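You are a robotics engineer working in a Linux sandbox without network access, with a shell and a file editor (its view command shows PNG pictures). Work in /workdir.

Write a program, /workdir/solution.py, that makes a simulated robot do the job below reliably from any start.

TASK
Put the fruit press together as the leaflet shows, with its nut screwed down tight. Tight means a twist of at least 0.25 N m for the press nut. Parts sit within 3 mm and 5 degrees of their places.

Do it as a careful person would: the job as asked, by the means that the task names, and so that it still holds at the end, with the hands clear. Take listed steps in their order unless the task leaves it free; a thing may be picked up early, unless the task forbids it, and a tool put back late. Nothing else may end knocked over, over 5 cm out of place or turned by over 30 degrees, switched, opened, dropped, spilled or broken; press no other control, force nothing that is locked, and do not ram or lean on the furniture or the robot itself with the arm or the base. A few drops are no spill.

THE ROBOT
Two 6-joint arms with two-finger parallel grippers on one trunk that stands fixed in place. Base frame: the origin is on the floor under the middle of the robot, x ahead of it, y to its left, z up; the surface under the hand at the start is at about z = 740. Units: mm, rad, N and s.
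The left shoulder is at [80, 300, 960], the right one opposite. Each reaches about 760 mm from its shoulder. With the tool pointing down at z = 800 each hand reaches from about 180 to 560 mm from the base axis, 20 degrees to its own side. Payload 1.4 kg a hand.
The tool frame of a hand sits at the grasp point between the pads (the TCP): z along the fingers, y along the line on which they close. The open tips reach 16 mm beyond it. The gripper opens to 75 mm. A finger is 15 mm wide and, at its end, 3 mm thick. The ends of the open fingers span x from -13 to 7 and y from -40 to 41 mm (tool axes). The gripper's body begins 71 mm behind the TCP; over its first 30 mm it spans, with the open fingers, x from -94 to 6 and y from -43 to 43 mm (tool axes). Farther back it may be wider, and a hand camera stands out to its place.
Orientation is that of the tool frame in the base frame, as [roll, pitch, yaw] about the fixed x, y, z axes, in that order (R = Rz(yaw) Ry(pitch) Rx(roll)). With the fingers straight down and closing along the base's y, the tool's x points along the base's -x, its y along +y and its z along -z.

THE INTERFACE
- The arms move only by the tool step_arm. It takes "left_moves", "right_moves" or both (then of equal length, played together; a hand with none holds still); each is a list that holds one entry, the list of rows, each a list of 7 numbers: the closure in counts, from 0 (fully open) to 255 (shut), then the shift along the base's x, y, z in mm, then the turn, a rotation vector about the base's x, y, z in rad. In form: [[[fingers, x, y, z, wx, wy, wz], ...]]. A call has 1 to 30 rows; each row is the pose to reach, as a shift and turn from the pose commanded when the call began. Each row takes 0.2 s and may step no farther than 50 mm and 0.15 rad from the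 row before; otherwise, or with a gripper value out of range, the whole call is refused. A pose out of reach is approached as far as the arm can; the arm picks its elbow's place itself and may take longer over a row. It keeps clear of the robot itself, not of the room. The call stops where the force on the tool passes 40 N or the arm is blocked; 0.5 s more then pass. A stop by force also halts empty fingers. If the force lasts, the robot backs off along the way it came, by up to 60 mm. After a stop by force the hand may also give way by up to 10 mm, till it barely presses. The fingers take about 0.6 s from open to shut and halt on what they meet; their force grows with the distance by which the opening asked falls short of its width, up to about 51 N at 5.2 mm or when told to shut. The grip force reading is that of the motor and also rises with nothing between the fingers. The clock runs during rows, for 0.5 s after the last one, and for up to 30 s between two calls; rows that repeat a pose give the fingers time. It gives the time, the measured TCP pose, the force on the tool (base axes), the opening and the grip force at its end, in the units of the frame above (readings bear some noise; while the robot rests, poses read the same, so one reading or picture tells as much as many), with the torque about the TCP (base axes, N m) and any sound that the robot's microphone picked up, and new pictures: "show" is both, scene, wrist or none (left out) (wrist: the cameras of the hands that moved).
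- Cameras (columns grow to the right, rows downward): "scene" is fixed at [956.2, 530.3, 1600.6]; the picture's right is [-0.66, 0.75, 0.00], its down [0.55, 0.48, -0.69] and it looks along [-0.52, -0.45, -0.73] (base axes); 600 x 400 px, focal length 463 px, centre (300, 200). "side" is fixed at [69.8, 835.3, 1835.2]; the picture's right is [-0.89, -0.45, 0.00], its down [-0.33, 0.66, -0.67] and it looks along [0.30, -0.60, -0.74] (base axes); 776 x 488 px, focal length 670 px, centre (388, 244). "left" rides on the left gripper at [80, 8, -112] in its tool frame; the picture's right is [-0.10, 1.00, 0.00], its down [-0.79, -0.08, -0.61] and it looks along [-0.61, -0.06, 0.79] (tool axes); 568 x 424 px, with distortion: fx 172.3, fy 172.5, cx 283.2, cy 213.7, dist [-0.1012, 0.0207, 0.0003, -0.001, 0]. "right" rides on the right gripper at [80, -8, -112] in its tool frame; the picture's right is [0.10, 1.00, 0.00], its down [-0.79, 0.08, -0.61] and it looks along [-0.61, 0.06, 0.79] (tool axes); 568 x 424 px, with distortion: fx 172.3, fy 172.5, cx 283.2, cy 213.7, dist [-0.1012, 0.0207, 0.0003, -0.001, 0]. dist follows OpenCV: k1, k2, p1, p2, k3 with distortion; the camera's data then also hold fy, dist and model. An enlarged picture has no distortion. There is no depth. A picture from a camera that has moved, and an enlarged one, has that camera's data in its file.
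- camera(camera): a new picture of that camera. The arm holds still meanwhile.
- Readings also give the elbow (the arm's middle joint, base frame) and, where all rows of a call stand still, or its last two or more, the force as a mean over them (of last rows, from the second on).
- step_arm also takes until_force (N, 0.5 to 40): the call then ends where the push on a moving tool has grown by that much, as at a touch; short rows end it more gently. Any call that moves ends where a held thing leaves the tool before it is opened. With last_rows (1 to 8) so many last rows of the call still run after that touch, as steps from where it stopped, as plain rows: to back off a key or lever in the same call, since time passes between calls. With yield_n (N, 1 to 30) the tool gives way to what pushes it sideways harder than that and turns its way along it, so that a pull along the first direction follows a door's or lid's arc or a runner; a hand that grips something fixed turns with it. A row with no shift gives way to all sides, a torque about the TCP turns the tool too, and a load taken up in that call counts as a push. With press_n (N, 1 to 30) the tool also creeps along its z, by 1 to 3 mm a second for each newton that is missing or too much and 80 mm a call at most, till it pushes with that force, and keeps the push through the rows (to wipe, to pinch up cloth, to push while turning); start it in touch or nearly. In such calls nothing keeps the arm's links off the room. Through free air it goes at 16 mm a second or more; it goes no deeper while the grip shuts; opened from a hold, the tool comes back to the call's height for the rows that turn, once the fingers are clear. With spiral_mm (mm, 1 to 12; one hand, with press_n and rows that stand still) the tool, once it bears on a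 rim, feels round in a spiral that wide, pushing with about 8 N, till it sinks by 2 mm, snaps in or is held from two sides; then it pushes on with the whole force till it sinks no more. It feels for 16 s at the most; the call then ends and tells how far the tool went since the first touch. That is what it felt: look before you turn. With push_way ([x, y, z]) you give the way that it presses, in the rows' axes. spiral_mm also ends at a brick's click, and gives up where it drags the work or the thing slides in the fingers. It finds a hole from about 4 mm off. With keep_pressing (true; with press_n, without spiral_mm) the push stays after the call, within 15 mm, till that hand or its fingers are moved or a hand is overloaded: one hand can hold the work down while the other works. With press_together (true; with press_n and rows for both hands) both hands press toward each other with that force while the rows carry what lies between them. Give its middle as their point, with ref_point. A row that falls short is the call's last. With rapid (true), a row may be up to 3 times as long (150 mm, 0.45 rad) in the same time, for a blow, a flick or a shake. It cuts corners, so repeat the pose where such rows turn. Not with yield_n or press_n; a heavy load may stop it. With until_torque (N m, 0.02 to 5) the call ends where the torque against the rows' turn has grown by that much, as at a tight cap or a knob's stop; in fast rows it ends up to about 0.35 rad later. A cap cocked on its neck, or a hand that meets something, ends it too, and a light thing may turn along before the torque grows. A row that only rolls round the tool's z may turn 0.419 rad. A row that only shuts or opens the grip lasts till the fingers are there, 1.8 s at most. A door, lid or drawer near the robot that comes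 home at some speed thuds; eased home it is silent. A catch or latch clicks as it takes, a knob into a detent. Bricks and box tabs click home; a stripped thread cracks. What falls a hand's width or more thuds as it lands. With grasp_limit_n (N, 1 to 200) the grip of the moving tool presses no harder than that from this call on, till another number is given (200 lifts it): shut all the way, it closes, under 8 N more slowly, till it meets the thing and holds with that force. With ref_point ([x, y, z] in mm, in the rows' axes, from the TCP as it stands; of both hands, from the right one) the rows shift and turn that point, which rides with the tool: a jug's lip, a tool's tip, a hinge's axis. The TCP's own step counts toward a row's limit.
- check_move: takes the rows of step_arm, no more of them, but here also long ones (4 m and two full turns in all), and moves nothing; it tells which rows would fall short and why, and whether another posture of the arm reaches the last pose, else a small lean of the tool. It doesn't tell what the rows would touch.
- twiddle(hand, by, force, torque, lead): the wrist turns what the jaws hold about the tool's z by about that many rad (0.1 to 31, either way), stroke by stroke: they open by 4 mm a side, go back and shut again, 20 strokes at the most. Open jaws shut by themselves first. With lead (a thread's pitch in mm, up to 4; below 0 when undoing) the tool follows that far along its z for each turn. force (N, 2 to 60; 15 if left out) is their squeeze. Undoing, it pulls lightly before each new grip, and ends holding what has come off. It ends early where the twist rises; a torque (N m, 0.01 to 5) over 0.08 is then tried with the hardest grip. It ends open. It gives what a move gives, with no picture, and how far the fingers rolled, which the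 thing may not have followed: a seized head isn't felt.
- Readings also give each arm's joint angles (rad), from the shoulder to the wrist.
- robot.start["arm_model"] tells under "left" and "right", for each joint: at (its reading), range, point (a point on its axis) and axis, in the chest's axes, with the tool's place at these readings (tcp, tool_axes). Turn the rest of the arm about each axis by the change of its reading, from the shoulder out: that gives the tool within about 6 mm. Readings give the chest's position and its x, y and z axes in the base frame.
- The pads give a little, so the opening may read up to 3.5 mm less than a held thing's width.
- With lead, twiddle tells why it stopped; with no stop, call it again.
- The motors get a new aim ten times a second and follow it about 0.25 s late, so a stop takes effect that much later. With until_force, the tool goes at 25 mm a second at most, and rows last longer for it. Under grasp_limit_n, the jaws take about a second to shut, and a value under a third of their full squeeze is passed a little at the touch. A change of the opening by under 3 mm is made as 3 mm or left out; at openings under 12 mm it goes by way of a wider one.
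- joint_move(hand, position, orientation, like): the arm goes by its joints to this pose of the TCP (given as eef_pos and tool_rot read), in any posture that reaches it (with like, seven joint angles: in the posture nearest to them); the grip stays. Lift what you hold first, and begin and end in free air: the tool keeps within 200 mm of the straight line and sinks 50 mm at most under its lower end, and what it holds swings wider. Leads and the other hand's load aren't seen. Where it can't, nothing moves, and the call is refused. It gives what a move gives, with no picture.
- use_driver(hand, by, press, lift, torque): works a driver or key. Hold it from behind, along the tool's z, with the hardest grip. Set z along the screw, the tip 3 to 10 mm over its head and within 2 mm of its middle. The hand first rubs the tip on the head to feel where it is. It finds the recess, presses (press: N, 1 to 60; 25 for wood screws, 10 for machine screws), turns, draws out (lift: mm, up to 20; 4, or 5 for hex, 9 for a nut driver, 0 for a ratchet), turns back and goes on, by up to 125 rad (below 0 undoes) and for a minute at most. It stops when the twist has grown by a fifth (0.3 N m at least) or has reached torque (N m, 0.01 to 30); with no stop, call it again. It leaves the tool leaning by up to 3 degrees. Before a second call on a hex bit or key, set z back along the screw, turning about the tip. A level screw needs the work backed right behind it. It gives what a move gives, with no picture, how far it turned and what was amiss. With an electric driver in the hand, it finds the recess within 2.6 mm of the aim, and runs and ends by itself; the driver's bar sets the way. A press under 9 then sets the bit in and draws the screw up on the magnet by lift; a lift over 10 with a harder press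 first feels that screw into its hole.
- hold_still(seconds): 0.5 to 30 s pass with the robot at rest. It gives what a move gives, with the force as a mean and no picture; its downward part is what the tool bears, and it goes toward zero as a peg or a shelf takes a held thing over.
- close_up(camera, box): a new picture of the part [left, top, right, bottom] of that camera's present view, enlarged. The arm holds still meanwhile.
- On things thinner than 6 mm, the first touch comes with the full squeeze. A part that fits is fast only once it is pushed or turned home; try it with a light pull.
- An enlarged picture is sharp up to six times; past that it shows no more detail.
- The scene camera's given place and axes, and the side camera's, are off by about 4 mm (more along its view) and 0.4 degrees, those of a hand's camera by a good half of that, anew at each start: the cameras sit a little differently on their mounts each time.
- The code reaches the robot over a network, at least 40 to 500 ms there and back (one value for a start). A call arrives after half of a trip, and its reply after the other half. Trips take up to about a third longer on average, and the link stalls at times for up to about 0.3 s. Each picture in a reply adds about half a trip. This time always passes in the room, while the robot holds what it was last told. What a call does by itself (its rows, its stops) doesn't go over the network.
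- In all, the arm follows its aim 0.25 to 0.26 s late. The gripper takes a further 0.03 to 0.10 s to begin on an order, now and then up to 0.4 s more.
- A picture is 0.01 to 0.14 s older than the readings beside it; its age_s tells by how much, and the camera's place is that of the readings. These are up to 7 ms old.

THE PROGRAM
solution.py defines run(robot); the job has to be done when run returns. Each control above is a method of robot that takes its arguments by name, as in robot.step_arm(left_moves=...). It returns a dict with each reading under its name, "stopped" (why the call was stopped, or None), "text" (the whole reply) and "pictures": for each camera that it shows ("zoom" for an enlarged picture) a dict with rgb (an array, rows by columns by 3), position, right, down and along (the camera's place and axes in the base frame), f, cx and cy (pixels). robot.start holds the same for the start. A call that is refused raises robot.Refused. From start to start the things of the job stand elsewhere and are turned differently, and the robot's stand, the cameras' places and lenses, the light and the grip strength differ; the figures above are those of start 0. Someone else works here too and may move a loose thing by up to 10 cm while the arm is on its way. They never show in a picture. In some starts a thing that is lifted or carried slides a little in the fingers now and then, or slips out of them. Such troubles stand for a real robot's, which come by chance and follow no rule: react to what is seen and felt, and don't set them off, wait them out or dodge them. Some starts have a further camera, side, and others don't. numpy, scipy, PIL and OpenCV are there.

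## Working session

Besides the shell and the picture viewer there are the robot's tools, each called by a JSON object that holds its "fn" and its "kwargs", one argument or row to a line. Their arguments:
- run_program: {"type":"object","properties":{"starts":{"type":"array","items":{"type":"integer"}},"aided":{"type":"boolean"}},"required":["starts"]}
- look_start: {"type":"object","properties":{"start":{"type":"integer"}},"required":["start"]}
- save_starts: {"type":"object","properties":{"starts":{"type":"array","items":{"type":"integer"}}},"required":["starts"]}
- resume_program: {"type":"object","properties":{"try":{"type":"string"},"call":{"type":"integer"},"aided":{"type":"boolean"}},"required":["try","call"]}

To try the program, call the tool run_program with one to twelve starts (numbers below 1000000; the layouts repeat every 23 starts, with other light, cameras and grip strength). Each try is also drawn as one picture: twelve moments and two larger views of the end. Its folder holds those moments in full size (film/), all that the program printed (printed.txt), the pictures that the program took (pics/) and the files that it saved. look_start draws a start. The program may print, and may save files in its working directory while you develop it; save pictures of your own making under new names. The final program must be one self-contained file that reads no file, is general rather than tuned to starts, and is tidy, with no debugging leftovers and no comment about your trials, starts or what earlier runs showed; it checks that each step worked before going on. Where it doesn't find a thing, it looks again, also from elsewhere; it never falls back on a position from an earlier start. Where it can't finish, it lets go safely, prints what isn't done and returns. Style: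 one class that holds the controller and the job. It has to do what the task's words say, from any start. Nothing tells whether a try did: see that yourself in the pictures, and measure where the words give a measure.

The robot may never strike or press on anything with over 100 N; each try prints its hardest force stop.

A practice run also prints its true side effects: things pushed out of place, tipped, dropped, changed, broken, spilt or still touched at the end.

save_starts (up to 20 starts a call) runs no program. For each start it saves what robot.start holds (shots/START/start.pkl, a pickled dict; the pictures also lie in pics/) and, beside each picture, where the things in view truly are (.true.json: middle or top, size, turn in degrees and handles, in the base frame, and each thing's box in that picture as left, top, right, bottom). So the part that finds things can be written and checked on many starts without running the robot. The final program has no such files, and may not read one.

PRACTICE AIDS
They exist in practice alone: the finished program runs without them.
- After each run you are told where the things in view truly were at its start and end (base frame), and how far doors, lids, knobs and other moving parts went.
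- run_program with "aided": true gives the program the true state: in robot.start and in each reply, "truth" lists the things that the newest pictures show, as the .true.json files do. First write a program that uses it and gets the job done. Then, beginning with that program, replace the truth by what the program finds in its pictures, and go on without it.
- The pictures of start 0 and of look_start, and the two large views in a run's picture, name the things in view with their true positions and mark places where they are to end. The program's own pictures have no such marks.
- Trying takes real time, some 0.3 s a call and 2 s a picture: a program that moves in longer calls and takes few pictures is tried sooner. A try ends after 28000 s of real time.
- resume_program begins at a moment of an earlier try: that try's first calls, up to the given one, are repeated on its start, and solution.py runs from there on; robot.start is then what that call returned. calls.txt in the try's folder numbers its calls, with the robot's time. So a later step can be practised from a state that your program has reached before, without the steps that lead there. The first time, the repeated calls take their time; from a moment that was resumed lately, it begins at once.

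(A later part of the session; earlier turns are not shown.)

{"fn": "run_program", "kwargs": {
  "starts": [140,143,144,145,149,152,154,155,156,157,158,160],
  "aided": true
}}

```text
start 140: the program ran to its end; ended at 919 s after 609 calls; force stops 0; side effects: none; picture: runs/042_start140/film.png
truly, at the start (base frame, mm): oak stave middle [538.0, 317.0, 798.0], turned -93.0 degrees; oak stave middle [536.0, 275.0, 798.0], turned -93.0 degrees; oak stave middle [534.0, 233.0, 798.0], turned -93.0 degrees; oak stave middle [531.0, 191.0, 798.0], turned -93.0 degrees; oak stave middle [529.0, 149.0, 798.0], turned -93.0 degrees; oak stave middle [548.0, -187.0, 798.0], turned -89.0 degrees; oak stave middle [549.0, -229.0, 798.0], turned -89.0 degrees; oak stave middle [550.0, -271.0, 798.0], turned -89.0 degrees; oak stave middle [550.0, -313.0, 798.0], turned -89.0 degrees; oak stave middle [551.0, -355.0, 798.0], turned -89.0 degrees; steel hoop middle [675.0, 291.0, 751.0], turned -92.0 degrees; half plate middle [451.0, -121.0, 761.0], turned -63.0 degrees; press block middle [749.0, -194.0, 773.0], turned -101.0 degrees; half plate middle [458.0, -288.0, 761.0], turned -108.0 degrees; press block middle [652.0, -320.0, 773.0], turned -112.0 degrees; thrust collar middle [457.0, 53.0, 748.0], turned -85.0 degrees
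truly, at the end (base frame, mm): oak stave middle [506.0, -20.0, 835.0], turned -162.0 degrees; oak stave middle [531.0, -54.0, 835.0], turned -126.0 degrees; oak stave middle [570.0, 67.0, 835.0], turned -91.0 degrees; oak stave middle [609.0, 54.0, 835.0], turned -126.0 degrees; oak stave middle [634.0, 20.0, 835.0], turned -162.0 degrees; oak stave middle [531.0, 54.0, 835.0], turned -54.0 degrees; oak stave middle [506.0, 21.0, 835.0], turned -18.0 degrees; oak stave middle [570.0, -66.0, 835.0], turned -90.0 degrees; oak stave middle [609.0, -54.0, 835.0], turned -54.0 degrees; oak stave middle [634.0, -21.0, 835.0], turned -18.0 degrees; steel hoop middle [570.0, 2.0, 877.0], turned -109.0 degrees; half plate middle [600.0, -1.0, 806.0], turned -91.0 degrees; press block middle [572.0, -26.0, 840.0], turned -91.0 degrees; half plate middle [541.0, -1.0, 806.0], turned 90.0 degrees; press block middle [571.0, 26.0, 840.0], turned -90.0 degrees; thrust collar middle [570.0, 0.0, 881.0], turned -115.0 degrees
the nut stands a twist of 0.81 N m
the press is put together

start 143: the program ran to its end; ended at 784 s after 531 calls; force stops 0; side effects: none; picture: runs/042_start143/film.png
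truly, at the start (base frame, mm): oak stave middle [206.0, 604.0, 798.0], turned -49.0 degrees; oak stave middle [234.0, 573.0, 798.0], turned -49.0 degrees; oak stave middle [262.0, 541.0, 798.0], turned -49.0 degrees; oak stave middle [289.0, 510.0, 798.0], turned -49.0 degrees; oak stave middle [317.0, 478.0, 798.0], turned -49.0 degrees; oak stave middle [541.0, 256.0, 798.0], turned -42.0 degrees; oak stave middle [573.0, 228.0, 798.0], turned -42.0 degrees; oak stave middle [604.0, 200.0, 798.0], turned -42.0 degrees; oak stave middle [635.0, 172.0, 798.0], turned -42.0 degrees; oak stave middle [666.0, 144.0, 798.0], turned -42.0 degrees; steel hoop middle [379.0, 684.0, 751.0], turned -74.0 degrees; half plate middle [444.0, 190.0, 761.0], turned -15.0 degrees; press block middle [580.0, 386.0, 773.0], turned -41.0 degrees; half plate middle [639.0, 39.0, 761.0], turned -41.0 degrees; press block middle [703.0, 260.0, 773.0], turned -74.0 degrees; thrust collar middle [292.0, 318.0, 748.0], turned -73.0 degrees
truly, at the end (base frame, mm): oak stave middle [391.0, 415.0, 835.0], turned -45.0 degrees; oak stave middle [486.0, 321.0, 835.0], turned -45.0 degrees; oak stave middle [428.0, 434.0, 835.0], turned -81.0 degrees; oak stave middle [498.0, 398.0, 835.0], turned -153.0 degrees; oak stave middle [469.0, 427.0, 835.0], turned -117.0 degrees; oak stave middle [373.0, 378.0, 835.0], turned -9.0 degrees; oak stave middle [449.0, 302.0, 835.0], turned -81.0 degrees; oak stave middle [505.0, 357.0, 835.0], turned -9.0 degrees; oak stave middle [379.0, 337.0, 835.0], turned -153.0 degrees; oak stave middle [408.0, 308.0, 835.0], turned 63.0 degrees; steel hoop middle [439.0, 367.0, 877.0], turned -89.0 degrees; half plate middle [418.0, 347.0, 806.0], turned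 135.0 degrees; press block middle [457.0, 350.0, 840.0], turned -45.0 degrees; half plate middle [460.0, 388.0, 806.0], turned -45.0 degrees; press block middle [421.0, 385.0, 840.0], turned -45.0 degrees; thrust collar middle [439.0, 368.0, 881.0], turned -103.0 degrees
the left arm was stopped: out of reach; trying again
the nut stands a twist of 0.81 N m
the press is put together

start 144: the program ran to its end; ended at 870 s after 557 calls; force stops 0; side effects: none; picture: runs/042_start144/film.png
truly, at the start (base frame, mm): oak stave middle [530.0, 333.0, 798.0], turned -80.0 degrees; oak stave middle [537.0, 292.0, 798.0], turned -80.0 degrees; oak stave middle [545.0, 250.0, 798.0], turned -80.0 degrees; oak stave middle [552.0, 209.0, 798.0], turned -80.0 degrees; oak stave middle [560.0, 168.0, 798.0], turned -80.0 degrees; oak stave middle [532.0, -274.0, 798.0], turned -88.0 degrees; oak stave middle [533.0, -316.0, 798.0], turned -88.0 degrees; oak stave middle [534.0, -358.0, 798.0], turned -88.0 degrees; oak stave middle [536.0, -400.0, 798.0], turned -88.0 degrees; oak stave middle [537.0, -442.0, 798.0], turned -88.0 degrees; steel hoop middle [759.0, 242.0, 751.0], turned -102.0 degrees; half plate middle [433.0, -249.0, 761.0], turned -98.0 degrees; press block middle [694.0, -257.0, 773.0], turned -84.0 degrees; half plate middle [428.0, -384.0, 761.0], turned -86.0 degrees; press block middle [696.0, -350.0, 773.0], turned -85.0 degrees; thrust collar middle [443.0, 75.0, 748.0], turned -101.0 degrees
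truly, at the end (base frame, mm): oak stave middle [507.0, -71.0, 835.0], turned -162.0 degrees; oak stave middle [570.0, 17.0, 835.0], turned -90.0 degrees; oak stave middle [609.0, 4.0, 835.0], turned -126.0 degrees; oak stave middle [531.0, -104.0, 835.0], turned -126.0 degrees; oak stave middle [506.0, -29.0, 835.0], turned -19.0 degrees; oak stave middle [530.0, 4.0, 835.0], turned -55.0 degrees; oak stave middle [570.0, -117.0, 835.0], turned -90.0 degrees; oak stave middle [610.0, -104.0, 835.0], turned -54.0 degrees; oak stave middle [634.0, -30.0, 835.0], turned 18.0 degrees; oak stave middle [634.0, -70.0, 835.0], turned -18.0 degrees; steel hoop middle [569.0, -51.0, 877.0], turned -165.0 degrees; half plate middle [600.0, -51.0, 806.0], turned -90.0 degrees; press block middle [570.0, -24.0, 840.0], turned -89.0 degrees; half plate middle [541.0, -51.0, 806.0], turned 90.0 degrees; press block middle [571.0, -75.0, 840.0], turned -89.0 degrees; thrust collar middle [570.0, -51.0, 881.0], turned -71.0 degrees
the nut stands a twist of 1.05 N m
the press is put together

start 145: the program ran to its end; ended at 1016 s after 576 calls; force stops 0; side effects: none; picture: runs/042_start145/film.png
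truly, at the start (base frame, mm): oak stave middle [547.0, 347.0, 798.0], turned -94.0 degrees; oak stave middle [544.0, 305.0, 798.0], turned -94.0 degrees; oak stave middle [541.0, 263.0, 798.0], turned -94.0 degrees; oak stave middle [538.0, 222.0, 798.0], turned -94.0 degrees; oak stave middle [535.0, 180.0, 798.0], turned -94.0 degrees; oak stave middle [547.0, -230.0, 798.0], turned -89.0 degrees; oak stave middle [548.0, -272.0, 798.0], turned -89.0 degrees; oak stave middle [549.0, -314.0, 798.0], turned -89.0 degrees; oak stave middle [550.0, -356.0, 798.0], turned -89.0 degrees; oak stave middle [551.0, -398.0, 798.0], turned -89.0 degrees; steel hoop middle [751.0, 243.0, 751.0], turned -87.0 degrees; half plate middle [435.0, -227.0, 761.0], turned -108.0 degrees; press block middle [683.0, -183.0, 773.0], turned -66.0 degrees; half plate middle [432.0, -374.0, 761.0], turned -93.0 degrees; press block middle [685.0, -280.0, 773.0], turned -72.0 degrees; thrust collar middle [420.0, 58.0, 748.0], turned -80.0 degrees
truly, at the end (base frame, mm): oak stave middle [506.0, -29.0, 835.0], turned 162.0 degrees; oak stave middle [507.0, -71.0, 835.0], turned -162.0 degrees; oak stave middle [570.0, 17.0, 835.0], turned -90.0 degrees; oak stave middle [531.0, -104.0, 835.0], turned -125.0 degrees; oak stave middle [610.0, 4.0, 835.0], turned -126.0 degrees; oak stave middle [531.0, 4.0, 835.0], turned -54.0 degrees; oak stave middle [570.0, -117.0, 835.0], turned -90.0 degrees; oak stave middle [609.0, -105.0, 835.0], turned -54.0 degrees; oak stave middle [633.0, -70.0, 835.0], turned -18.0 degrees; oak stave middle [634.0, -29.0, 835.0], turned 18.0 degrees; steel hoop middle [571.0, -49.0, 877.0], turned -82.0 degrees; half plate middle [601.0, -49.0,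 806.0], turned -90.0 degrees; press block middle [570.0, -74.0, 840.0], turned -90.0 degrees; half plate middle [541.0, -50.0, 806.0], turned 90.0 degrees; press block middle [570.0, -24.0, 840.0], turned -89.0 degrees; thrust collar middle [571.0, -50.0, 881.0], turned -50.0 degrees
the nut stands a twist of 0.83 N m
the press is put together

start 149: the program ran to its end; ended at 918 s after 616 calls; force stops 0; side effects: none; picture: runs/042_start149/film.png
truly, at the start (base frame, mm): oak stave middle [174.0, 610.0, 798.0], turned -39.0 degrees; oak stave middle [207.0, 584.0, 798.0], turned -39.0 degrees; oak stave middle [240.0, 558.0, 798.0], turned -39.0 degrees; oak stave middle [273.0, 531.0, 798.0], turned -39.0 degrees; oak stave middle [305.0, 505.0, 798.0], turned -39.0 degrees; oak stave middle [578.0, 187.0, 798.0], turned -42.0 degrees; oak stave middle [609.0, 158.0, 798.0], turned -42.0 degrees; oak stave middle [640.0, 130.0, 798.0], turned -42.0 degrees; oak stave middle [671.0, 102.0, 798.0], turned -42.0 degrees; oak stave middle [702.0, 74.0, 798.0], turned -42.0 degrees; steel hoop middle [335.0, 726.0, 751.0], turned -13.0 degrees; half plate middle [447.0, 206.0, 761.0], turned -25.0 degrees; press block middle [579.0, 311.0, 773.0], turned -15.0 degrees; half plate middle [536.0, 68.0, 761.0], turned -55.0 degrees; press block middle [730.0, 236.0, 773.0], turned -12.0 degrees; thrust collar middle [271.0, 380.0, 748.0], turned -61.0 degrees
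truly, at the end (base frame, mm): oak stave middle [505.0, 358.0, 835.0], turned -9.0 degrees; oak stave middle [486.0, 320.0, 835.0], turned -45.0 degrees; oak stave middle [428.0, 433.0, 835.0], turned -81.0 degrees; oak stave middle [498.0, 398.0, 835.0], turned -153.0 degrees; oak stave middle [468.0, 427.0, 835.0], turned -117.0 degrees; oak stave middle [372.0, 378.0, 835.0], turned -9.0 degrees; oak stave middle [391.0, 415.0, 835.0], turned -45.0 degrees; oak stave middle [408.0, 308.0, 835.0], turned 62.0 degrees; oak stave middle [379.0, 337.0, 835.0], turned 27.0 degrees; oak stave middle [449.0, 302.0, 835.0], turned -81.0 degrees; steel hoop middle [438.0, 366.0, 877.0], turned -93.0 degrees; half plate middle [459.0, 389.0, 806.0], turned -45.0 degrees; press block middle [422.0, 386.0, 840.0], turned 135.0 degrees; half plate middle [418.0, 347.0, 806.0], turned 135.0 degrees; press block middle [456.0, 350.0, 840.0], turned 135.0 degrees; thrust collar middle [439.0, 368.0, 881.0], turned 179.0 degrees
the nut stands a twist of 0.81 N m
the press is put together

start 152: the program ran to its end; ended at 1137 s after 613 calls; force stops 0; side effects: none; picture: runs/042_start152/film.png
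truly, at the start (base frame, mm): oak stave middle [530.0, 324.0, 798.0], turned -89.0 degrees; oak stave middle [530.0, 282.0, 798.0], turned -89.0 degrees; oak stave middle [531.0, 240.0, 798.0], turned -89.0 degrees; oak stave middle [532.0, 198.0, 798.0], turned -89.0 degrees; oak stave middle [533.0, 156.0, 798.0], turned -89.0 degrees; oak stave middle [548.0, -156.0, 798.0], turned -85.0 degrees; oak stave middle [551.0, -197.0, 798.0], turned -85.0 degrees; oak stave middle [554.0, -239.0, 798.0], turned -85.0 degrees; oak stave middle [558.0, -281.0, 798.0], turned -85.0 degrees; oak stave middle [561.0, -323.0, 798.0], turned -85.0 degrees; steel hoop middle [731.0, 331.0, 751.0], turned -82.0 degrees; half plate middle [443.0, -80.0, 761.0], turned -94.0 degrees; press block middle [671.0, -199.0, 773.0], turned -101.0 degrees; half plate middle [443.0, -290.0, 761.0], turned -84.0 degrees; press block middle [674.0, -251.0, 773.0], turned -91.0 degrees; thrust collar middle [427.0, 177.0, 748.0], turned -84.0 degrees
truly, at the end (base frame, mm): oak stave middle [531.0, -54.0, 835.0], turned -126.0 degrees; oak stave middle [531.0, 54.0, 835.0], turned -54.0 degrees; oak stave middle [570.0, 67.0, 835.0], turned -90.0 degrees; oak stave middle [609.0, 54.0, 835.0], turned -126.0 degrees; oak stave middle [634.0, 21.0, 835.0], turned -162.0 degrees; oak stave middle [506.0, -21.0, 835.0], turned 18.0 degrees; oak stave middle [506.0, 21.0, 835.0], turned -18.0 degrees; oak stave middle [570.0, -67.0, 835.0], turned -90.0 degrees; oak stave middle [610.0, -54.0, 835.0], turned -54.0 degrees; oak stave middle [634.0, -20.0, 835.0], turned -18.0 degrees; steel hoop middle [570.0, 0.0, 877.0], turned -65.0 degrees; half plate middle [599.0, 0.0, 806.0],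 turned -90.0 degrees; press block middle [571.0, -25.0, 840.0], turned -90.0 degrees; half plate middle [541.0, 0.0, 806.0], turned 90.0 degrees; press block middle [571.0, 25.0, 840.0], turned -90.0 degrees; thrust collar middle [570.0, -1.0, 881.0], turned -22.0 degrees
the nut stands a twist of 0.83 N m
the press is put together

start 154: the program ran to its end; ended at 1258 s after 731 calls; force stops 0; side effects: none; picture: runs/042_start154/film.png
truly, at the start (base frame, mm): oak stave middle [512.0, 258.0, 798.0], turned -88.0 degrees; oak stave middle [514.0, 216.0, 798.0], turned -88.0 degrees; oak stave middle [516.0, 174.0, 798.0], turned -88.0 degrees; oak stave middle [518.0, 132.0, 798.0], turned -88.0 degrees; oak stave middle [520.0, 90.0, 798.0], turned -88.0 degrees; oak stave middle [494.0, -237.0, 798.0], turned -80.0 degrees; oak stave middle [502.0, -278.0, 798.0], turned -80.0 degrees; oak stave middle [509.0, -319.0, 798.0], turned -80.0 degrees; oak stave middle [517.0, -361.0, 798.0], turned -80.0 degrees; oak stave middle [524.0, -402.0, 798.0], turned -80.0 degrees; steel hoop middle [711.0, 284.0, 751.0], turned -65.0 degrees; half plate middle [391.0, -111.0, 761.0], turned -89.0 degrees; press block middle [629.0, -181.0, 773.0], turned -93.0 degrees; half plate middle [400.0, -384.0, 761.0], turned -79.0 degrees; press block middle [618.0, -295.0, 773.0], turned -90.0 degrees; thrust collar middle [398.0, 7.0, 748.0], turned -85.0 degrees
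truly, at the end (base frame, mm): oak stave middle [456.0, -71.0, 835.0], turned -162.0 degrees; oak stave middle [456.0, -30.0, 835.0], turned 162.0 degrees; oak stave middle [481.0, -104.0, 835.0], turned -126.0 degrees; oak stave middle [559.0, 4.0, 835.0], turned -126.0 degrees; oak stave middle [520.0, 17.0, 835.0], turned -90.0 degrees; oak stave middle [481.0, 4.0, 835.0], turned -54.0 degrees; oak stave middle [520.0, -116.0, 835.0], turned -90.0 degrees; oak stave middle [583.0, -70.0, 835.0], turned -18.0 degrees; oak stave middle [584.0, -29.0, 835.0], turned 19.0 degrees; oak stave middle [559.0, -103.0, 835.0], turned -54.0 degrees; steel hoop middle [519.0, -50.0, 877.0], turned 114.0 degrees; half plate middle [550.0, -50.0, 806.0], turned -89.0 degrees; press block middle [519.0, -25.0, 840.0], turned -90.0 degrees; half plate middle [491.0, -50.0, 806.0], turned 90.0 degrees; press block middle [519.0, -75.0, 840.0], turned -90.0 degrees; thrust collar middle [521.0, -50.0, 881.0], turned -98.0 degrees
the half plate is not where it was; trying again
the hoop slipped out of the fingers; trying again
the nut stands a twist of 1.02 N m
the press is put together

start 155: the program ran to its end; ended at 843 s after 560 calls; force stops 0; side effects: none; picture: runs/042_start155/film.png
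truly, at the start (base frame, mm): oak stave middle [516.0, 270.0, 798.0], turned -89.0 degrees; oak stave middle [516.0, 228.0, 798.0], turned -89.0 degrees; oak stave middle [517.0, 186.0, 798.0], turned -89.0 degrees; oak stave middle [517.0, 144.0, 798.0], turned -89.0 degrees; oak stave middle [518.0, 102.0, 798.0], turned -89.0 degrees; oak stave middle [496.0, -259.0, 798.0], turned -85.0 degrees; oak stave middle [499.0, -301.0, 798.0], turned -85.0 degrees; oak stave middle [503.0, -342.0, 798.0], turned -85.0 degrees; oak stave middle [506.0, -384.0, 798.0], turned -85.0 degrees; oak stave middle [510.0, -426.0, 798.0], turned -85.0 degrees; steel hoop middle [691.0, 266.0, 751.0], turned -72.0 degrees; half plate middle [391.0, -137.0, 761.0], turned -80.0 degrees; press block middle [601.0, -174.0, 773.0], turned -104.0 degrees; half plate middle [368.0, -366.0, 761.0], turned -91.0 degrees; press block middle [602.0, -365.0, 773.0], turned -120.0 degrees; thrust collar middle [371.0, 115.0, 748.0], turned -79.0 degrees
truly, at the end (base frame, mm): oak stave middle [456.0, -71.0, 835.0], turned -162.0 degrees; oak stave middle [560.0, 4.0, 835.0], turned -126.0 degrees; oak stave middle [584.0, -30.0, 835.0], turned -162.0 degrees; oak stave middle [456.0, -29.0, 835.0], turned 162.0 degrees; oak stave middle [481.0, -104.0, 835.0], turned -126.0 degrees; oak stave middle [481.0, 4.0, 835.0], turned -54.0 degrees; oak stave middle [520.0, 17.0, 835.0], turned -90.0 degrees; oak stave middle [520.0, -117.0, 835.0], turned -90.0 degrees; oak stave middle [560.0, -104.0, 835.0], turned -54.0 degrees; oak stave middle [584.0, -70.0, 835.0], turned -18.0 degrees; steel hoop middle [520.0, -50.0, 876.0], turned -104.0 degrees; half plate middle [550.0, -51.0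, 806.0], turned -90.0 degrees; press block middle [521.0, -77.0, 840.0], turned -90.0 degrees; half plate middle [491.0, -50.0, 806.0], turned 90.0 degrees; press block middle [521.0, -24.0, 840.0], turned -89.0 degrees; thrust collar middle [521.0, -50.0, 881.0], turned -21.0 degrees
the nut stands a twist of 0.89 N m
the press is put together

start 156: the program ran to its end; ended at 2079 s after 1042 calls; force stops 0; side effects: none; picture: runs/042_start156/film.png
truly, at the start (base frame, mm): oak stave middle [518.0, 302.0, 798.0], turned -94.0 degrees; oak stave middle [515.0, 260.0, 798.0], turned -94.0 degrees; oak stave middle [512.0, 218.0, 798.0], turned -94.0 degrees; oak stave middle [509.0, 176.0, 798.0], turned -94.0 degrees; oak stave middle [507.0, 134.0, 798.0], turned -94.0 degrees; oak stave middle [529.0, -168.0, 798.0], turned -98.0 degrees; oak stave middle [523.0, -210.0, 798.0], turned -98.0 degrees; oak stave middle [517.0, -251.0, 798.0], turned -98.0 degrees; oak stave middle [511.0, -293.0, 798.0], turned -98.0 degrees; oak stave middle [505.0, -334.0, 798.0], turned -98.0 degrees; steel hoop middle [681.0, 290.0, 751.0], turned -67.0 degrees; half plate middle [408.0, -252.0, 761.0], turned -109.0 degrees; press block middle [619.0, -146.0, 773.0], turned -93.0 degrees; half plate middle [411.0, -430.0, 761.0], turned -99.0 degrees; press block middle [648.0, -239.0, 773.0], turned -77.0 degrees; thrust collar middle [398.0, 47.0, 748.0], turned -95.0 degrees
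truly, at the end (base frame, mm): oak stave middle [560.0, 4.0, 835.0], turned -126.0 degrees; oak stave middle [456.0, -71.0, 835.0], turned -162.0 degrees; oak stave middle [520.0, 17.0, 835.0], turned -90.0 degrees; oak stave middle [481.0, -104.0, 835.0], turned -126.0 degrees; oak stave middle [456.0, -30.0, 835.0], turned 162.0 degrees; oak stave middle [481.0, 3.0, 835.0], turned -54.0 degrees; oak stave middle [520.0, -117.0, 835.0], turned -90.0 degrees; oak stave middle [560.0, -104.0, 835.0], turned -54.0 degrees; oak stave middle [584.0, -70.0, 835.0], turned -18.0 degrees; oak stave middle [583.0, -30.0, 835.0], turned -162.0 degrees; steel hoop middle [519.0, -50.0, 877.0], turned 144.0 degrees; half plate middle [549.0, -51.0, 806.0], turned -90.0 degrees; press block middle [520.0, -76.0, 840.0], turned -90.0 degrees; half plate middle [491.0, -50.0, 806.0], turned 90.0 degrees; press block middle [521.0, -25.0, 840.0], turned -90.0 degrees; thrust collar middle [521.0, -51.0, 881.0], turned -24.0 degrees
the fingers missed the hoop; trying again
the fingers missed the stave; trying again
the fingers missed the stave; trying again
no hand could bring the stave to its place from where it was; trying again
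the fingers do not get around the stave; trying again
no hand could bring the stave to its place from where it was; trying again
no hand could bring the stave to its place from where it was; trying again
no hand could bring the stave to its place from where it was; trying again
the fingers do not get around the stave; trying again
the fingers do not get around the stave; trying again
the fingers missed the stave; trying again
no hand could bring the stave to its place from where it was; trying again
no hand could bring the stave to its place from where it was; trying again
the nut stands a twist of 0.89 N m
the press is put together

start 157: the program ran to its end; ended at 882 s after 561 calls; force stops 0; side effects: none; picture: runs/042_start157/film.png
truly, at the start (base frame, mm): oak stave middle [524.0, 326.0, 798.0], turned -90.0 degrees; oak stave middle [524.0, 284.0, 798.0], turned -90.0 degrees; oak stave middle [524.0, 242.0, 798.0], turned -90.0 degrees; oak stave middle [524.0, 200.0, 798.0], turned -90.0 degrees; oak stave middle [524.0, 158.0, 798.0], turned -90.0 degrees; oak stave middle [513.0, -250.0, 798.0], turned -95.0 degrees; oak stave middle [510.0, -292.0, 798.0], turned -95.0 degrees; oak stave middle [506.0, -334.0, 798.0], turned -95.0 degrees; oak stave middle [503.0, -376.0, 798.0], turned -95.0 degrees; oak stave middle [500.0, -418.0, 798.0], turned -95.0 degrees; steel hoop middle [713.0, 275.0, 751.0], turned -84.0 degrees; half plate middle [412.0, -253.0, 761.0], turned -75.0 degrees; press block middle [604.0, -265.0, 773.0], turned -94.0 degrees; half plate middle [415.0, -435.0, 761.0], turned -91.0 degrees; press block middle [625.0, -340.0, 773.0], turned -108.0 degrees; thrust collar middle [382.0, 26.0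, 748.0], turned -100.0 degrees
truly, at the end (base frame, mm): oak stave middle [560.0, 4.0, 835.0], turned -126.0 degrees; oak stave middle [457.0, -71.0, 835.0], turned -162.0 degrees; oak stave middle [481.0, -104.0, 835.0], turned -126.0 degrees; oak stave middle [520.0, 17.0, 835.0], turned -90.0 degrees; oak stave middle [457.0, -30.0, 835.0], turned 162.0 degrees; oak stave middle [481.0, 4.0, 835.0], turned -54.0 degrees; oak stave middle [520.0, -117.0, 835.0], turned -90.0 degrees; oak stave middle [560.0, -104.0, 835.0], turned -54.0 degrees; oak stave middle [584.0, -70.0, 835.0], turned -18.0 degrees; oak stave middle [584.0, -29.0, 835.0], turned 18.0 degrees; steel hoop middle [522.0, -50.0, 877.0], turned 34.0 degrees; half plate middle [491.0, -49.0, 806.0], turned 90.0 degrees; press block middle [519.0, -76.0, 840.0], turned -90.0 degrees; half plate middle [550.0, -50.0, 806.0], turned -90.0 degrees; press block middle [519.0, -24.0, 840.0], turned -89.0 degrees; thrust collar middle [520.0, -49.0, 881.0], turned -55.0 degrees
the nut stands a twist of 0.78 N m
the press is put together

start 158: the program ran to its end; ended at 895 s after 574 calls; force stops 0; side effects: none; picture: runs/042_start158/film.png
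truly, at the start (base frame, mm): oak stave middle [510.0, 338.0, 798.0], turned -93.0 degrees; oak stave middle [508.0, 296.0, 798.0], turned -93.0 degrees; oak stave middle [506.0, 254.0, 798.0], turned -93.0 degrees; oak stave middle [504.0, 212.0, 798.0], turned -93.0 degrees; oak stave middle [502.0, 170.0, 798.0], turned -93.0 degrees; oak stave middle [494.0, -257.0, 798.0], turned -84.0 degrees; oak stave middle [499.0, -299.0, 798.0], turned -84.0 degrees; oak stave middle [503.0, -340.0, 798.0], turned -84.0 degrees; oak stave middle [508.0, -382.0, 798.0], turned -84.0 degrees; oak stave middle [512.0, -424.0, 798.0], turned -84.0 degrees; steel hoop middle [693.0, 256.0, 751.0], turned -117.0 degrees; half plate middle [407.0, -208.0, 761.0], turned -78.0 degrees; press block middle [616.0, -168.0, 773.0], turned -118.0 degrees; half plate middle [377.0, -397.0, 761.0], turned -92.0 degrees; press block middle [694.0, -316.0, 773.0], turned -90.0 degrees; thrust collar middle [392.0, 86.0, 748.0], turned -104.0 degrees
truly, at the end (base frame, mm): oak stave middle [456.0, -71.0, 835.0], turned -162.0 degrees; oak stave middle [456.0, -30.0, 835.0], turned 162.0 degrees; oak stave middle [584.0, -30.0, 835.0], turned -162.0 degrees; oak stave middle [481.0, -104.0, 835.0], turned -126.0 degrees; oak stave middle [560.0, 4.0, 835.0], turned -126.0 degrees; oak stave middle [481.0, 4.0, 835.0], turned -54.0 degrees; oak stave middle [520.0, -117.0, 835.0], turned -90.0 degrees; oak stave middle [520.0, 17.0, 835.0], turned -90.0 degrees; oak stave middle [559.0, -104.0, 835.0], turned -54.0 degrees; oak stave middle [584.0, -71.0, 835.0], turned -18.0 degrees; steel hoop middle [521.0, -51.0, 877.0], turned -136.0 degrees; half plate middle [550.0, -50.0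, 806.0], turned -90.0 degrees; press block middle [521.0, -75.0, 840.0], turned -90.0 degrees; half plate middle [491.0, -50.0, 806.0], turned 90.0 degrees; press block middle [521.0, -24.0, 840.0], turned -90.0 degrees; thrust collar middle [520.0, -51.0, 881.0], turned -83.0 degrees
the nut stands a twist of 0.75 N m
the press is put together

start 160: the program ran to its end; ended at 887 s after 591 calls; force stops 0; side effects: none; picture: runs/042_start160/film.png
truly, at the start (base frame, mm): oak stave middle [483.0, 265.0, 798.0], turned -91.0 degrees; oak stave middle [482.0, 223.0, 798.0], turned -91.0 degrees; oak stave middle [481.0, 181.0, 798.0], turned -91.0 degrees; oak stave middle [481.0, 139.0, 798.0], turned -91.0 degrees; oak stave middle [480.0, 97.0, 798.0], turned -91.0 degrees; oak stave middle [499.0, -199.0, 798.0], turned -83.0 degrees; oak stave middle [503.0, -241.0, 798.0], turned -83.0 degrees; oak stave middle [508.0, -282.0, 798.0], turned -83.0 degrees; oak stave middle [513.0, -324.0, 798.0], turned -83.0 degrees; oak stave middle [518.0, -366.0, 798.0], turned -83.0 degrees; steel hoop middle [643.0, 269.0, 751.0], turned -115.0 degrees; half plate middle [384.0, -122.0, 761.0], turned -108.0 degrees; press block middle [624.0, -227.0, 773.0], turned -111.0 degrees; half plate middle [405.0, -284.0, 761.0], turned -108.0 degrees; press block middle [653.0, -317.0, 773.0], turned -103.0 degrees; thrust collar middle [393.0, 19.0, 748.0], turned -107.0 degrees
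truly, at the end (base frame, mm): oak stave middle [456.0, -71.0, 835.0], turned -161.0 degrees; oak stave middle [559.0, 4.0, 835.0], turned -126.0 degrees; oak stave middle [481.0, -104.0, 835.0], turned -125.0 degrees; oak stave middle [457.0, -30.0, 835.0], turned 162.0 degrees; oak stave middle [584.0, -70.0, 835.0], turned -18.0 degrees; oak stave middle [481.0, 4.0, 835.0], turned -54.0 degrees; oak stave middle [520.0, 16.0, 835.0], turned -90.0 degrees; oak stave middle [520.0, -117.0, 835.0], turned -90.0 degrees; oak stave middle [559.0, -104.0, 835.0], turned -54.0 degrees; oak stave middle [584.0, -29.0, 835.0], turned 18.0 degrees; steel hoop middle [520.0, -52.0, 877.0], turned -126.0 degrees; half plate middle [491.0, -49.0, 806.0], turned 90.0 degrees; press block middle [522.0, -24.0, 840.0], turned -90.0 degrees; half plate middle [551.0, -49.0, 806.0], turned -90.0 degrees; press block middle [521.0, -75.0, 840.0], turned -90.0 degrees; thrust collar middle [521.0, -51.0, 881.0], turned -83.0 degrees
the nut stands a twist of 0.80 N m
the press is put together
```

```bash
cd /workdir && awk '/=== STEP 15/,0' runs/042_start156/log.txt | grep -vE "^\s*[0-9.]+ +[0-9]+ +(fit BASE|park)" | cut -c1-200 | head -120
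```

```text
 656.1  1064  === STEP 15 after call 432
 656.1  1064  do_step
 656.1  1064   choose (hoop[686.6 288.5 740.0 y-2.9 t0.0]) ([0.0 0.0 126.0 y0.0 t0.0])
 656.1  1064    -> {hoop left merit 3.95 w14/28 lean 35 pad [70.  0. 21.] [686.6 288.5 740.0 y117.1 t0.0] -> [0.0 0.0 126.0 y70.0 t0.0]}
 656.1  1064   take {hoop left merit 3.95 w14/28 lean 35 pad [70.  0. 21.] [686.6 288.5 740.0 y117.1 t0.0] -> [0.0 0.0 126.0 y70.0 t0.0]}
 656.1  1064    travel left [648.6 347.7 806.8 y-152.9 t145.0]
 663.0  1069     . call 433 l 16 miss [-0.38  3.31  1.01] F [ 0.3 -0.6  1. ] open 27.9
 663.0  1070    fit HOOP (v94) sup 0.49 n 175 [-4.5 3.5 -2.1 | -0.1 -0.2 -0.2] [682.1 292.0 737.9 y116.9 t0.2] TRUE-EST [-1.05 -2.02  1.59] yaw -67.0 tilt 0
 664.5  1071    . call 435 l 2 miss [ 2.84 -1.76  5.94] F [3.4 0.  0.1] open 27.9
 665.3  1072    . call 436 l 1 miss [ 0.08 -0.52 -0.15] F [-1.4 -0.4 -0.8] open 27.9
 666.5  1072    . call 437 l 3 miss [-1.54 -2.25  1.75] F [ 1.3 -1.   1.9] open 27.9
 667.5  1073    . call 438 l 1 miss [-1.63 -1.13  2.12] F [-1.8 -0.5  0.5] open 27.9
 668.3  1074    . call 439 l 1 miss [-2.21 -0.91 -1.68] F [-5.9 -0.3  0.9] open 27.9
 669.1  1074    . call 440 l 1 miss [ 0.46 -0.57 -0.17] F [-3.6 -0.4  1.4] open 27.9
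 671.8  1077    . call 442 l 4 miss [ 2.16 -0.7  -0.23] F [-1.9 -0.9 -2.6] open 12.7
 671.8  1077   put {hoop left merit 3.95 w14/28 lean 35 pad [70.  0. 21.] [686.6 288.5 740.0 y117.1 t0.0] -> [0.0 0.0 126.0 y70.0 t0.0]}
 671.8  1077    travel left [543.5 15.9 926.6 y159.8 t144.5]
 675.1  1082     . call 443 l 13 miss [-1.59 -2.79  4.57] F [-0.8  0.4 -1.9] open 12.7
 675.1  1082    examine_hold left True
 675.1  1085     fit HOOP (v95 v96) sup 0.59 n 246 [-5.3 0.6 8.2 | -1.7 2.5 0.5] [517.8 -53.6 913.6 y70.0 t2.6] TRUE-EST [-5.12  1.23 -3.11] yaw -121.0 tilt 4
 675.1  1085     fit HOOP (v95 v96) sup 0.56 n 243 [-4.7 1.2 9.8 | -0.2 2.5 0.5] [518.4 -53.0 915.2 y70.0 t1.8] TRUE-EST [-5.71  0.92 -4.73] yaw -121.0 tilt 4
 675.1  1086     fit HOOP (v95 v96) sup 0.56 n 242 [-4.7 1.2 9.9 | -0.1 2.5 0.6] [518.3 -53.0 915.3 y70.0 t1.7] TRUE-EST [-5.67  0.92 -4.82] yaw -121.0 tilt 4
 677.3  1087    . call 446 l 2 miss [-0.14 -3.66  3.5 ] F [-0.6  0.2 -1.6] open 12.7
 678.2  1088    . call 447 l 1 miss [ 0.76 -1.33  1.19] F [ 0.1 -0.5 -1.2] open 12.7
 679.0  1089    . call 448 l 1 miss [-0.18  0.18 -1.43] F [ 2.4 -2.  -2. ] open 12.7
 679.0  1089    lower left [524.1 -51.6 874.0 y69.8 t0.0] 15.00
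 680.4  1090     . call 449 l 4 miss [ 4.49 -1.71  8.76] F [ 0.5 -0.7  2.5] open 12.7
 680.4  1090     jiggle left [548.5 14.5 899.1 y157.5 t142.7] 3 3
 687.8  1101      . call 451 l 31 miss [3.52 3.6  0.44] F [ 1.7 -0.8  2. ] open 12.7
 687.8  1101     jiggle left [548.5 14.5 897.6 y157.5 t142.7] 6.50 3
 697.7  1115      . call 453 l 43 miss [2.77 1.48 1.91] F [ 3.1 -3.1  2.5] open 12.7
 697.7  1115     jiggle left [548.5 14.5 897.5 y157.5 t142.7] 4 7
 705.7  1124      . call 455 l 34 miss [ 2.19  3.4  -0.9 ] F [-2.7  0.6  7.2] open 12.7
 705.7  1124     -> True
 706.7  1126    . call 456 l 1 miss [4.31 1.99 4.07] F [ 2.4 -2.8  1.8] open 12.7
 707.5  1127    . call 457 l 1 miss [4.38 1.5  3.95] F [ 0.6 -0.5  1.1] open 12.7
 708.3  1133    . call 458 l 1 miss [3.14 0.39 3.89] F [ 1.7 -1.1  1. ] open 12.7
 709.1  1134    . call 459 l 1 miss [2.89 0.29 3.55] F [ 0.  -0.1  0.3] open 12.7
 709.9  1135    . call 460 l 1 miss [ 1.46 -1.82  3.76] F [-0.9  1.1 -0.2] open 12.7
 710.7  1137    . call 461 l 1 miss [ 1.46 -1.54  3.83] F [-0.7  1.1  0.5] open 12.7
 710.7  1137    leave left
 711.5  1137     . call 462 l 1 miss [-0.25 -0.11  0.69] F [ 1.1  0.  -0.6] open 12.7
 713.9  1139     . call 464 l 4 miss [ -2.92   2.69 -10.82] F [-2.8  1.6 -0.5] open 22.6
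 713.9  1143    fit HOOP (v97 v98) sup 0.65 n 345 [-0.2 -2.7 -0.4 | -0.8 0.4 0.6] [523.9 -54.3 865.6 y70.4 t0.9] TRUE-EST [-3.96  3.15 -0.06] yaw -122.0 tilt 0
 713.9  1143   choose (hoop[523.9 -54.3 865.6 y70.4 t0.9]) ([0.0 0.0 126.0 y0.0 t0.0])
 713.9  1144    -> {hoop left merit 3.89 w14/28 lean 35 pad [70.  0. 21.] [523.9 -54.3 865.6 y-179.6 t0.9] -> [0.0 0.0 126.0 y180.0 t0.0] NUDGE}
 713.9  1144   take {hoop left merit 3.89 w14/28 lean 35 pad [70.  0. 21.] [523.9 -54.3 865.6 y-179.6 t0.9] -> [0.0 0.0 126.0 y180.0 t0.0] NUDGE}
 713.9  1144    travel left [454.3 -47.7 932.7 y90.7 t144.2]
 719.1  1147     . call 467 l 12 miss [-3.5   1.62 -6.92] F [-4.2  2.2 -0.6] open 27.7
 719.1  1150    fit HOOP (v99 v100) sup 0.47 n 421 [0.1 1.0 0.7 | 0.5 -0.1 4.7] [523.9 -53.3 866.3 y-174.9 t0.4] TRUE-EST [-4.    2.22 -0.78] yaw -122.0 tilt 0
 719.1  1150    fit HOOP (v99 v100) sup 0.57 n 419 [-0.3 0.5 0.3 | 0.2 0.3 4.8] [523.6 -53.8 865.9 y-174.7 t0.8] TRUE-EST [-3.67  2.69 -0.39] yaw -122.0 tilt 0
 721.2  1151    . call 470 l 2 miss [-3.26  1.76 -9.91] F [-0.8  1.1 -1.1] open 27.7
 722.3  1152    . call 471 l 2 miss [-2.9  -1.05 -0.89] F [ 4.7 -2.3  0.6] open 27.7
 723.1  1153    . call 472 l 1 miss [-0.74  0.44 -2.31] F [ 0.7 -0.8 -1.1] open 27.7
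 724.3  1154    . call 473 l 3 miss [ 0.54 -0.68  4.87] F [ 1.8 -2.1  0.6] open 27.7
 725.1  1155    . call 474 l 1 miss [-1.52  0.26 -1.81] F [-3.8  2.  -0.8] open 27.7
 726.1  1155    . call 475 l 1 miss [ 0.64 -0.03  0.7 ] F [-3.4  1.4 -1.4] open 27.7
 727.3  1156    TROUBLE the fingers missed the hoop
 727.3  1156   free_hands
 729.7  1158    . call 478 l 3 miss [-0.94  0.76 -6.52] F [-3.4  2.  -1.8] open 10.1
 729.7  1158   audit
 729.7  1158    travel right [500.9 -104.0 1015.1 y-106.0 t154.2]
 735.8  1162      . call 479 l 26 miss [-0.61  0.2   2.7 ] F [-1.   0.3 -0.5] open 10.1
 741.2  1165     . call 480 r 24 miss [ 0.13  1.05 -0.72] F [-3.7 -1.9 -2.2] open 74.7
 741.2  1167    travel right [454.4 -21.2 1008.4 y162.3 t148.5]
 745.3  1169     . call 482 r 15 miss [-0.8   0.88  1.56] F [-0.5 -1.4 -1.9] open 74.7
 745.3  1172    fit STAVE (v101 v102 v103) sup 0.43 n 241 [-1.5 0.7 2.2 | 0.7 1.1 0.2] [458.3 -30.2 788.2 y-18.5 t1.5] TRUE-EST [-3.51  1.68 -3.17] yaw 162.0 tilt 0
 745.3  1173    fit STAVE (v101 v102 v103) sup 0.40 n 187 [0.2 -0.4 -0.1 | -0.1 -0.1 0.1] [484.4 -106.2 785.5 y53.9 t0.2] TRUE-EST [-3.52  1.22 -0.48] yaw -126.0 tilt 0
 745.3  1173    fit STAVE (v101 v102 v103) sup 0.37 n 183 [0.4 0.0 -0.3 | 1.3 -0.1 -0.4] [524.2 15.9 785.2 y89.5 t1.4] TRUE-EST [-4.19  1.34 -0.21] yaw -90.0 tilt 2
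 745.3  1174    fit STAVE (v101 v102 v103) sup 0.28 n 284 [-0.1 -0.1 0.2 | -0.2 -0.3 -0.7] [460.5 -73.4 785.6 y17.5 t0.9] TRUE-EST [-4.05  1.79 -0.57] yaw -162.0 tilt 0
 745.3  1174    fit STAVE (v101 v102 v103) sup 0.43 n 248 [-0.4 -0.1 -0.8 | 0.6 -0.2 -0.1] [563.7 2.5 784.5 y53.0 t0.7] TRUE-EST [-4.5   0.98  0.51] yaw -126.0 tilt 2
 745.3  1175    fit STAVE (v101 v102 v103) sup 0.57 n 228 [0.2 0.0 -0.4 | 0.7 -1.7 -0.5] [588.0 -31.3 785.5 y16.9 t2.3] TRUE-EST [-3.11  1.88 -0.42] yaw -162.0 tilt 1
 745.3  1175    fit STAVE (v101 v102 v103) sup 0.51 n 191 [-0.3 -0.3 -0.7 | -0.3 0.1 0.1] [587.9 -72.6 785.1 y162.1 t0.1] TRUE-EST [-3.83  1.53 -0.1 ] yaw -18.0 tilt 0
 745.3  1176    fit STAVE (v101 v102 v103) sup 0.46 n 211 [0.4 0.1 -0.6 | -0.6 -0.5 -0.2] [563.8 -106.0 785.1 y125.7 t0.9] TRUE-EST [-3.37  1.34 -0.11] yaw -54.0 tilt 0
 745.3  1177    fit STAVE (v101 v102 v103) sup 0.43 n 254 [1.6 0.1 -0.8 | -0.6 -0.0 0.2] [524.1 -118.7 784.8 y90.8 t0.8] TRUE-EST [-4.62  1.25  0.24] yaw -90.0 tilt 0
 745.3  1177    fit STAVE (v101 v102 v103) sup 0.36 n 230 [0.3 0.5 -0.4 | -2.1 0.2 0.9] [485.0 3.1 785.4 y126.6 t2.2] TRUE-EST [-4.11 -0.98 -0.34] yaw -54.0 tilt 1
 745.3  1178   hunt stave[484.2 -105.7 785.6 y53.7 t0.3] [0.0 67.2 45.0 y90.0 t0.0]
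 745.3  1178    travel right [461.4 -147.6 1025.5 y-109.6 t159.9]
 754.0  1183     . call 485 r 15 miss [ 0.3  -1.25  0.13] F [5.6 2.1 2.1] open 74.7
 754.0  1184    travel right [423.6 -73.5 1019.7 y158.8 t154.2]
 758.0  1186     . call 487 r 15 miss [0.99 1.63 2.75] F [2.3 1.5 2. ] open 74.7
 758.0  1201    make_out stave (v104 v105 v106) False [484.2 -105.7 785.6 y53.7 t0.3] truth []
 758.0  1201    travel right [438.4 -118.2 1025.5 y-155.4 t159.9]
 768.1  1205     . call 490 r 9 miss [ 0.52 -1.36  0.77] F [1.9 1.3 1.4] open 74.7
 768.1  1228    make_out stave (v104 v105 v106 v107 v108) False [484.2 -105.8 785.6 y53.7 t0.3] truth []
 768.1  1228    travel right [442.3 -261.3 1060.4 y-110.8 t142.8]
 783.7  1236     . call 493 r 13 miss [-0.97  0.67  0.54] F [ 1.7 -1.1  1.5] open 74.7
 783.7  1238    travel right [369.3 -76.5 1076.1 y171.2 t148.5]
 788.5  1241     . call 495 r 19 miss [-1.35  0.55  1.39] F [2.4 2.1 2.6] open 74.7
 788.5  1257    make_out stave (v109 v110 v111) True [483.5 -105.7 784.3 y52.7 t0.9] truth []
 788.5  1257    fit STAVE (v109 v110 v111) sup 0.52 n 224 [-0.1 -0.2 -0.2 | -0.1 0.1 -0.0] [483.4 -105.8 784.1 y52.7 t1.0] TRUE-EST [-3.16  0.44  0.92] yaw -126.0 tilt 0
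 788.5  1257   hunt stave[523.9 15.9 785.6 y89.9 t0.2] [0.0 67.2 45.0 y90.0 t0.0]
 788.5  1257    travel left [421.0 -18.6 1000.8 y-165.6 t142.8]
 804.5  1267      . call 498 r 24 miss [-1.22 -1.61  1.93] F [ 1.5 -1.   0.6] open 74.7
 810.7  1271     . call 499 l 28 miss [-1.58 -2.32 -4.08] F [-2.8  5.5 -1.5] open 75.0
 810.7  1273    travel left [492.7 119.9 1000.8 y102.7 t142.8]
 815.4  1276     . call 501 l 18 miss [ 1.09  1.31 -0.22] F [ 0.9 -0.9 -1.5] open 75.0
 815.4  1287    make_out stave (v112 v113 v114) False [523.9 16.0 785.6 y89.9 t0.2] truth []
 815.4  1287    travel left [461.8 44.9 1018.6 y148.5 t154.2]
 825.6  1294     . call 504 l 11 miss [-0.94 -1.52 -3.62] F [1.3 0.7 0.4] open 75.0
 825.6  1309    make_out stave (v112 v113 v114 v115 v116) False [523.9 16.0 785.6 y89.9 t0.2] truth []
 825.6  1309    travel left [367.0 4.4 1059.4 y-178.8 t142.8]
 839.2  1319     . call 507 l 11 miss [-0.43 -1.1   1.38] F [ 0.4 -0.7  0.9] open 75.0
 839.2  1321    travel left [451.9 162.6 1059.4 y117.1 t142.8]
 843.5  1324     . call 509 l 16 miss [-0.5   0.82  1.51] F [-1.2 -0.1 -1.4] open 75.0
 843.5  1337    make_out stave (v117 v118 v119) False [523.9 16.0 785.6 y89.9 t0.2] truth []
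 843.5  1337    travel left [408.8 82.5 1075.0 y149.1 t148.5]
 855.5  1344     . call 512 l 9 miss [-1.58  1.02  1.99] F [-2.6  2.1 -3.6] open 75.0
 855.5  1364    make_out stave (v117 v118 v119 v120 v121) False [523.9 16.0 785.6 y89.9 t0.2] truth []
 855.5  1364    travel left [427.9 135.6 1064.9 y-160.8 t148.5]
 873.9  1374     . call 515 l 8 miss [ 0.47 -0.4  -3.05] F [-0.2  0.  -0.3] open 75.0
 873.9  1375    travel left [451.8 276.7 1064.9 y135.0 t148.5]
 877.9  1378     . call 517 l 15 miss [-0.25  2.05  2.55] F [ 0.6 -0.3  1.5] open 75.0
 877.9  1388    make_out stave (v122 v123 v124) True [525.5 14.7 787.7 y91.8 t1.0] truth []
 877.9  1388    fit STAVE (v122 v123 v124) sup 0.51 n 255 [0.2 -0.1 0.4 | 0.1 0.0 0.0] [525.7 14.6 788.1 y91.8 t1.1] TRUE-EST [-5.75  2.37 -3.1 ] yaw -90.0 tilt 2
 877.9  1388   hunt stave[460.5 -73.2 785.4 y18.2 t0.6] [0.0 67.2 45.0 y90.0 t0.0]
 877.9  1388    travel right [440.7 -116.4 1025.5 y-104.6 t159.9]
 889.9  1396      . call 520 l 16 miss [-1.98 -1.09  1.  ] F [-0.3  0.   0.6] open 75.0
 894.9  1400     . call 521 r 22 miss [-0.22  3.64 -5.02] F [-3.1 -2.2 -1.9] open 74.7
 894.9  1401    travel right [417.0 -51.9 1025.5 y163.8 t159.9]
```

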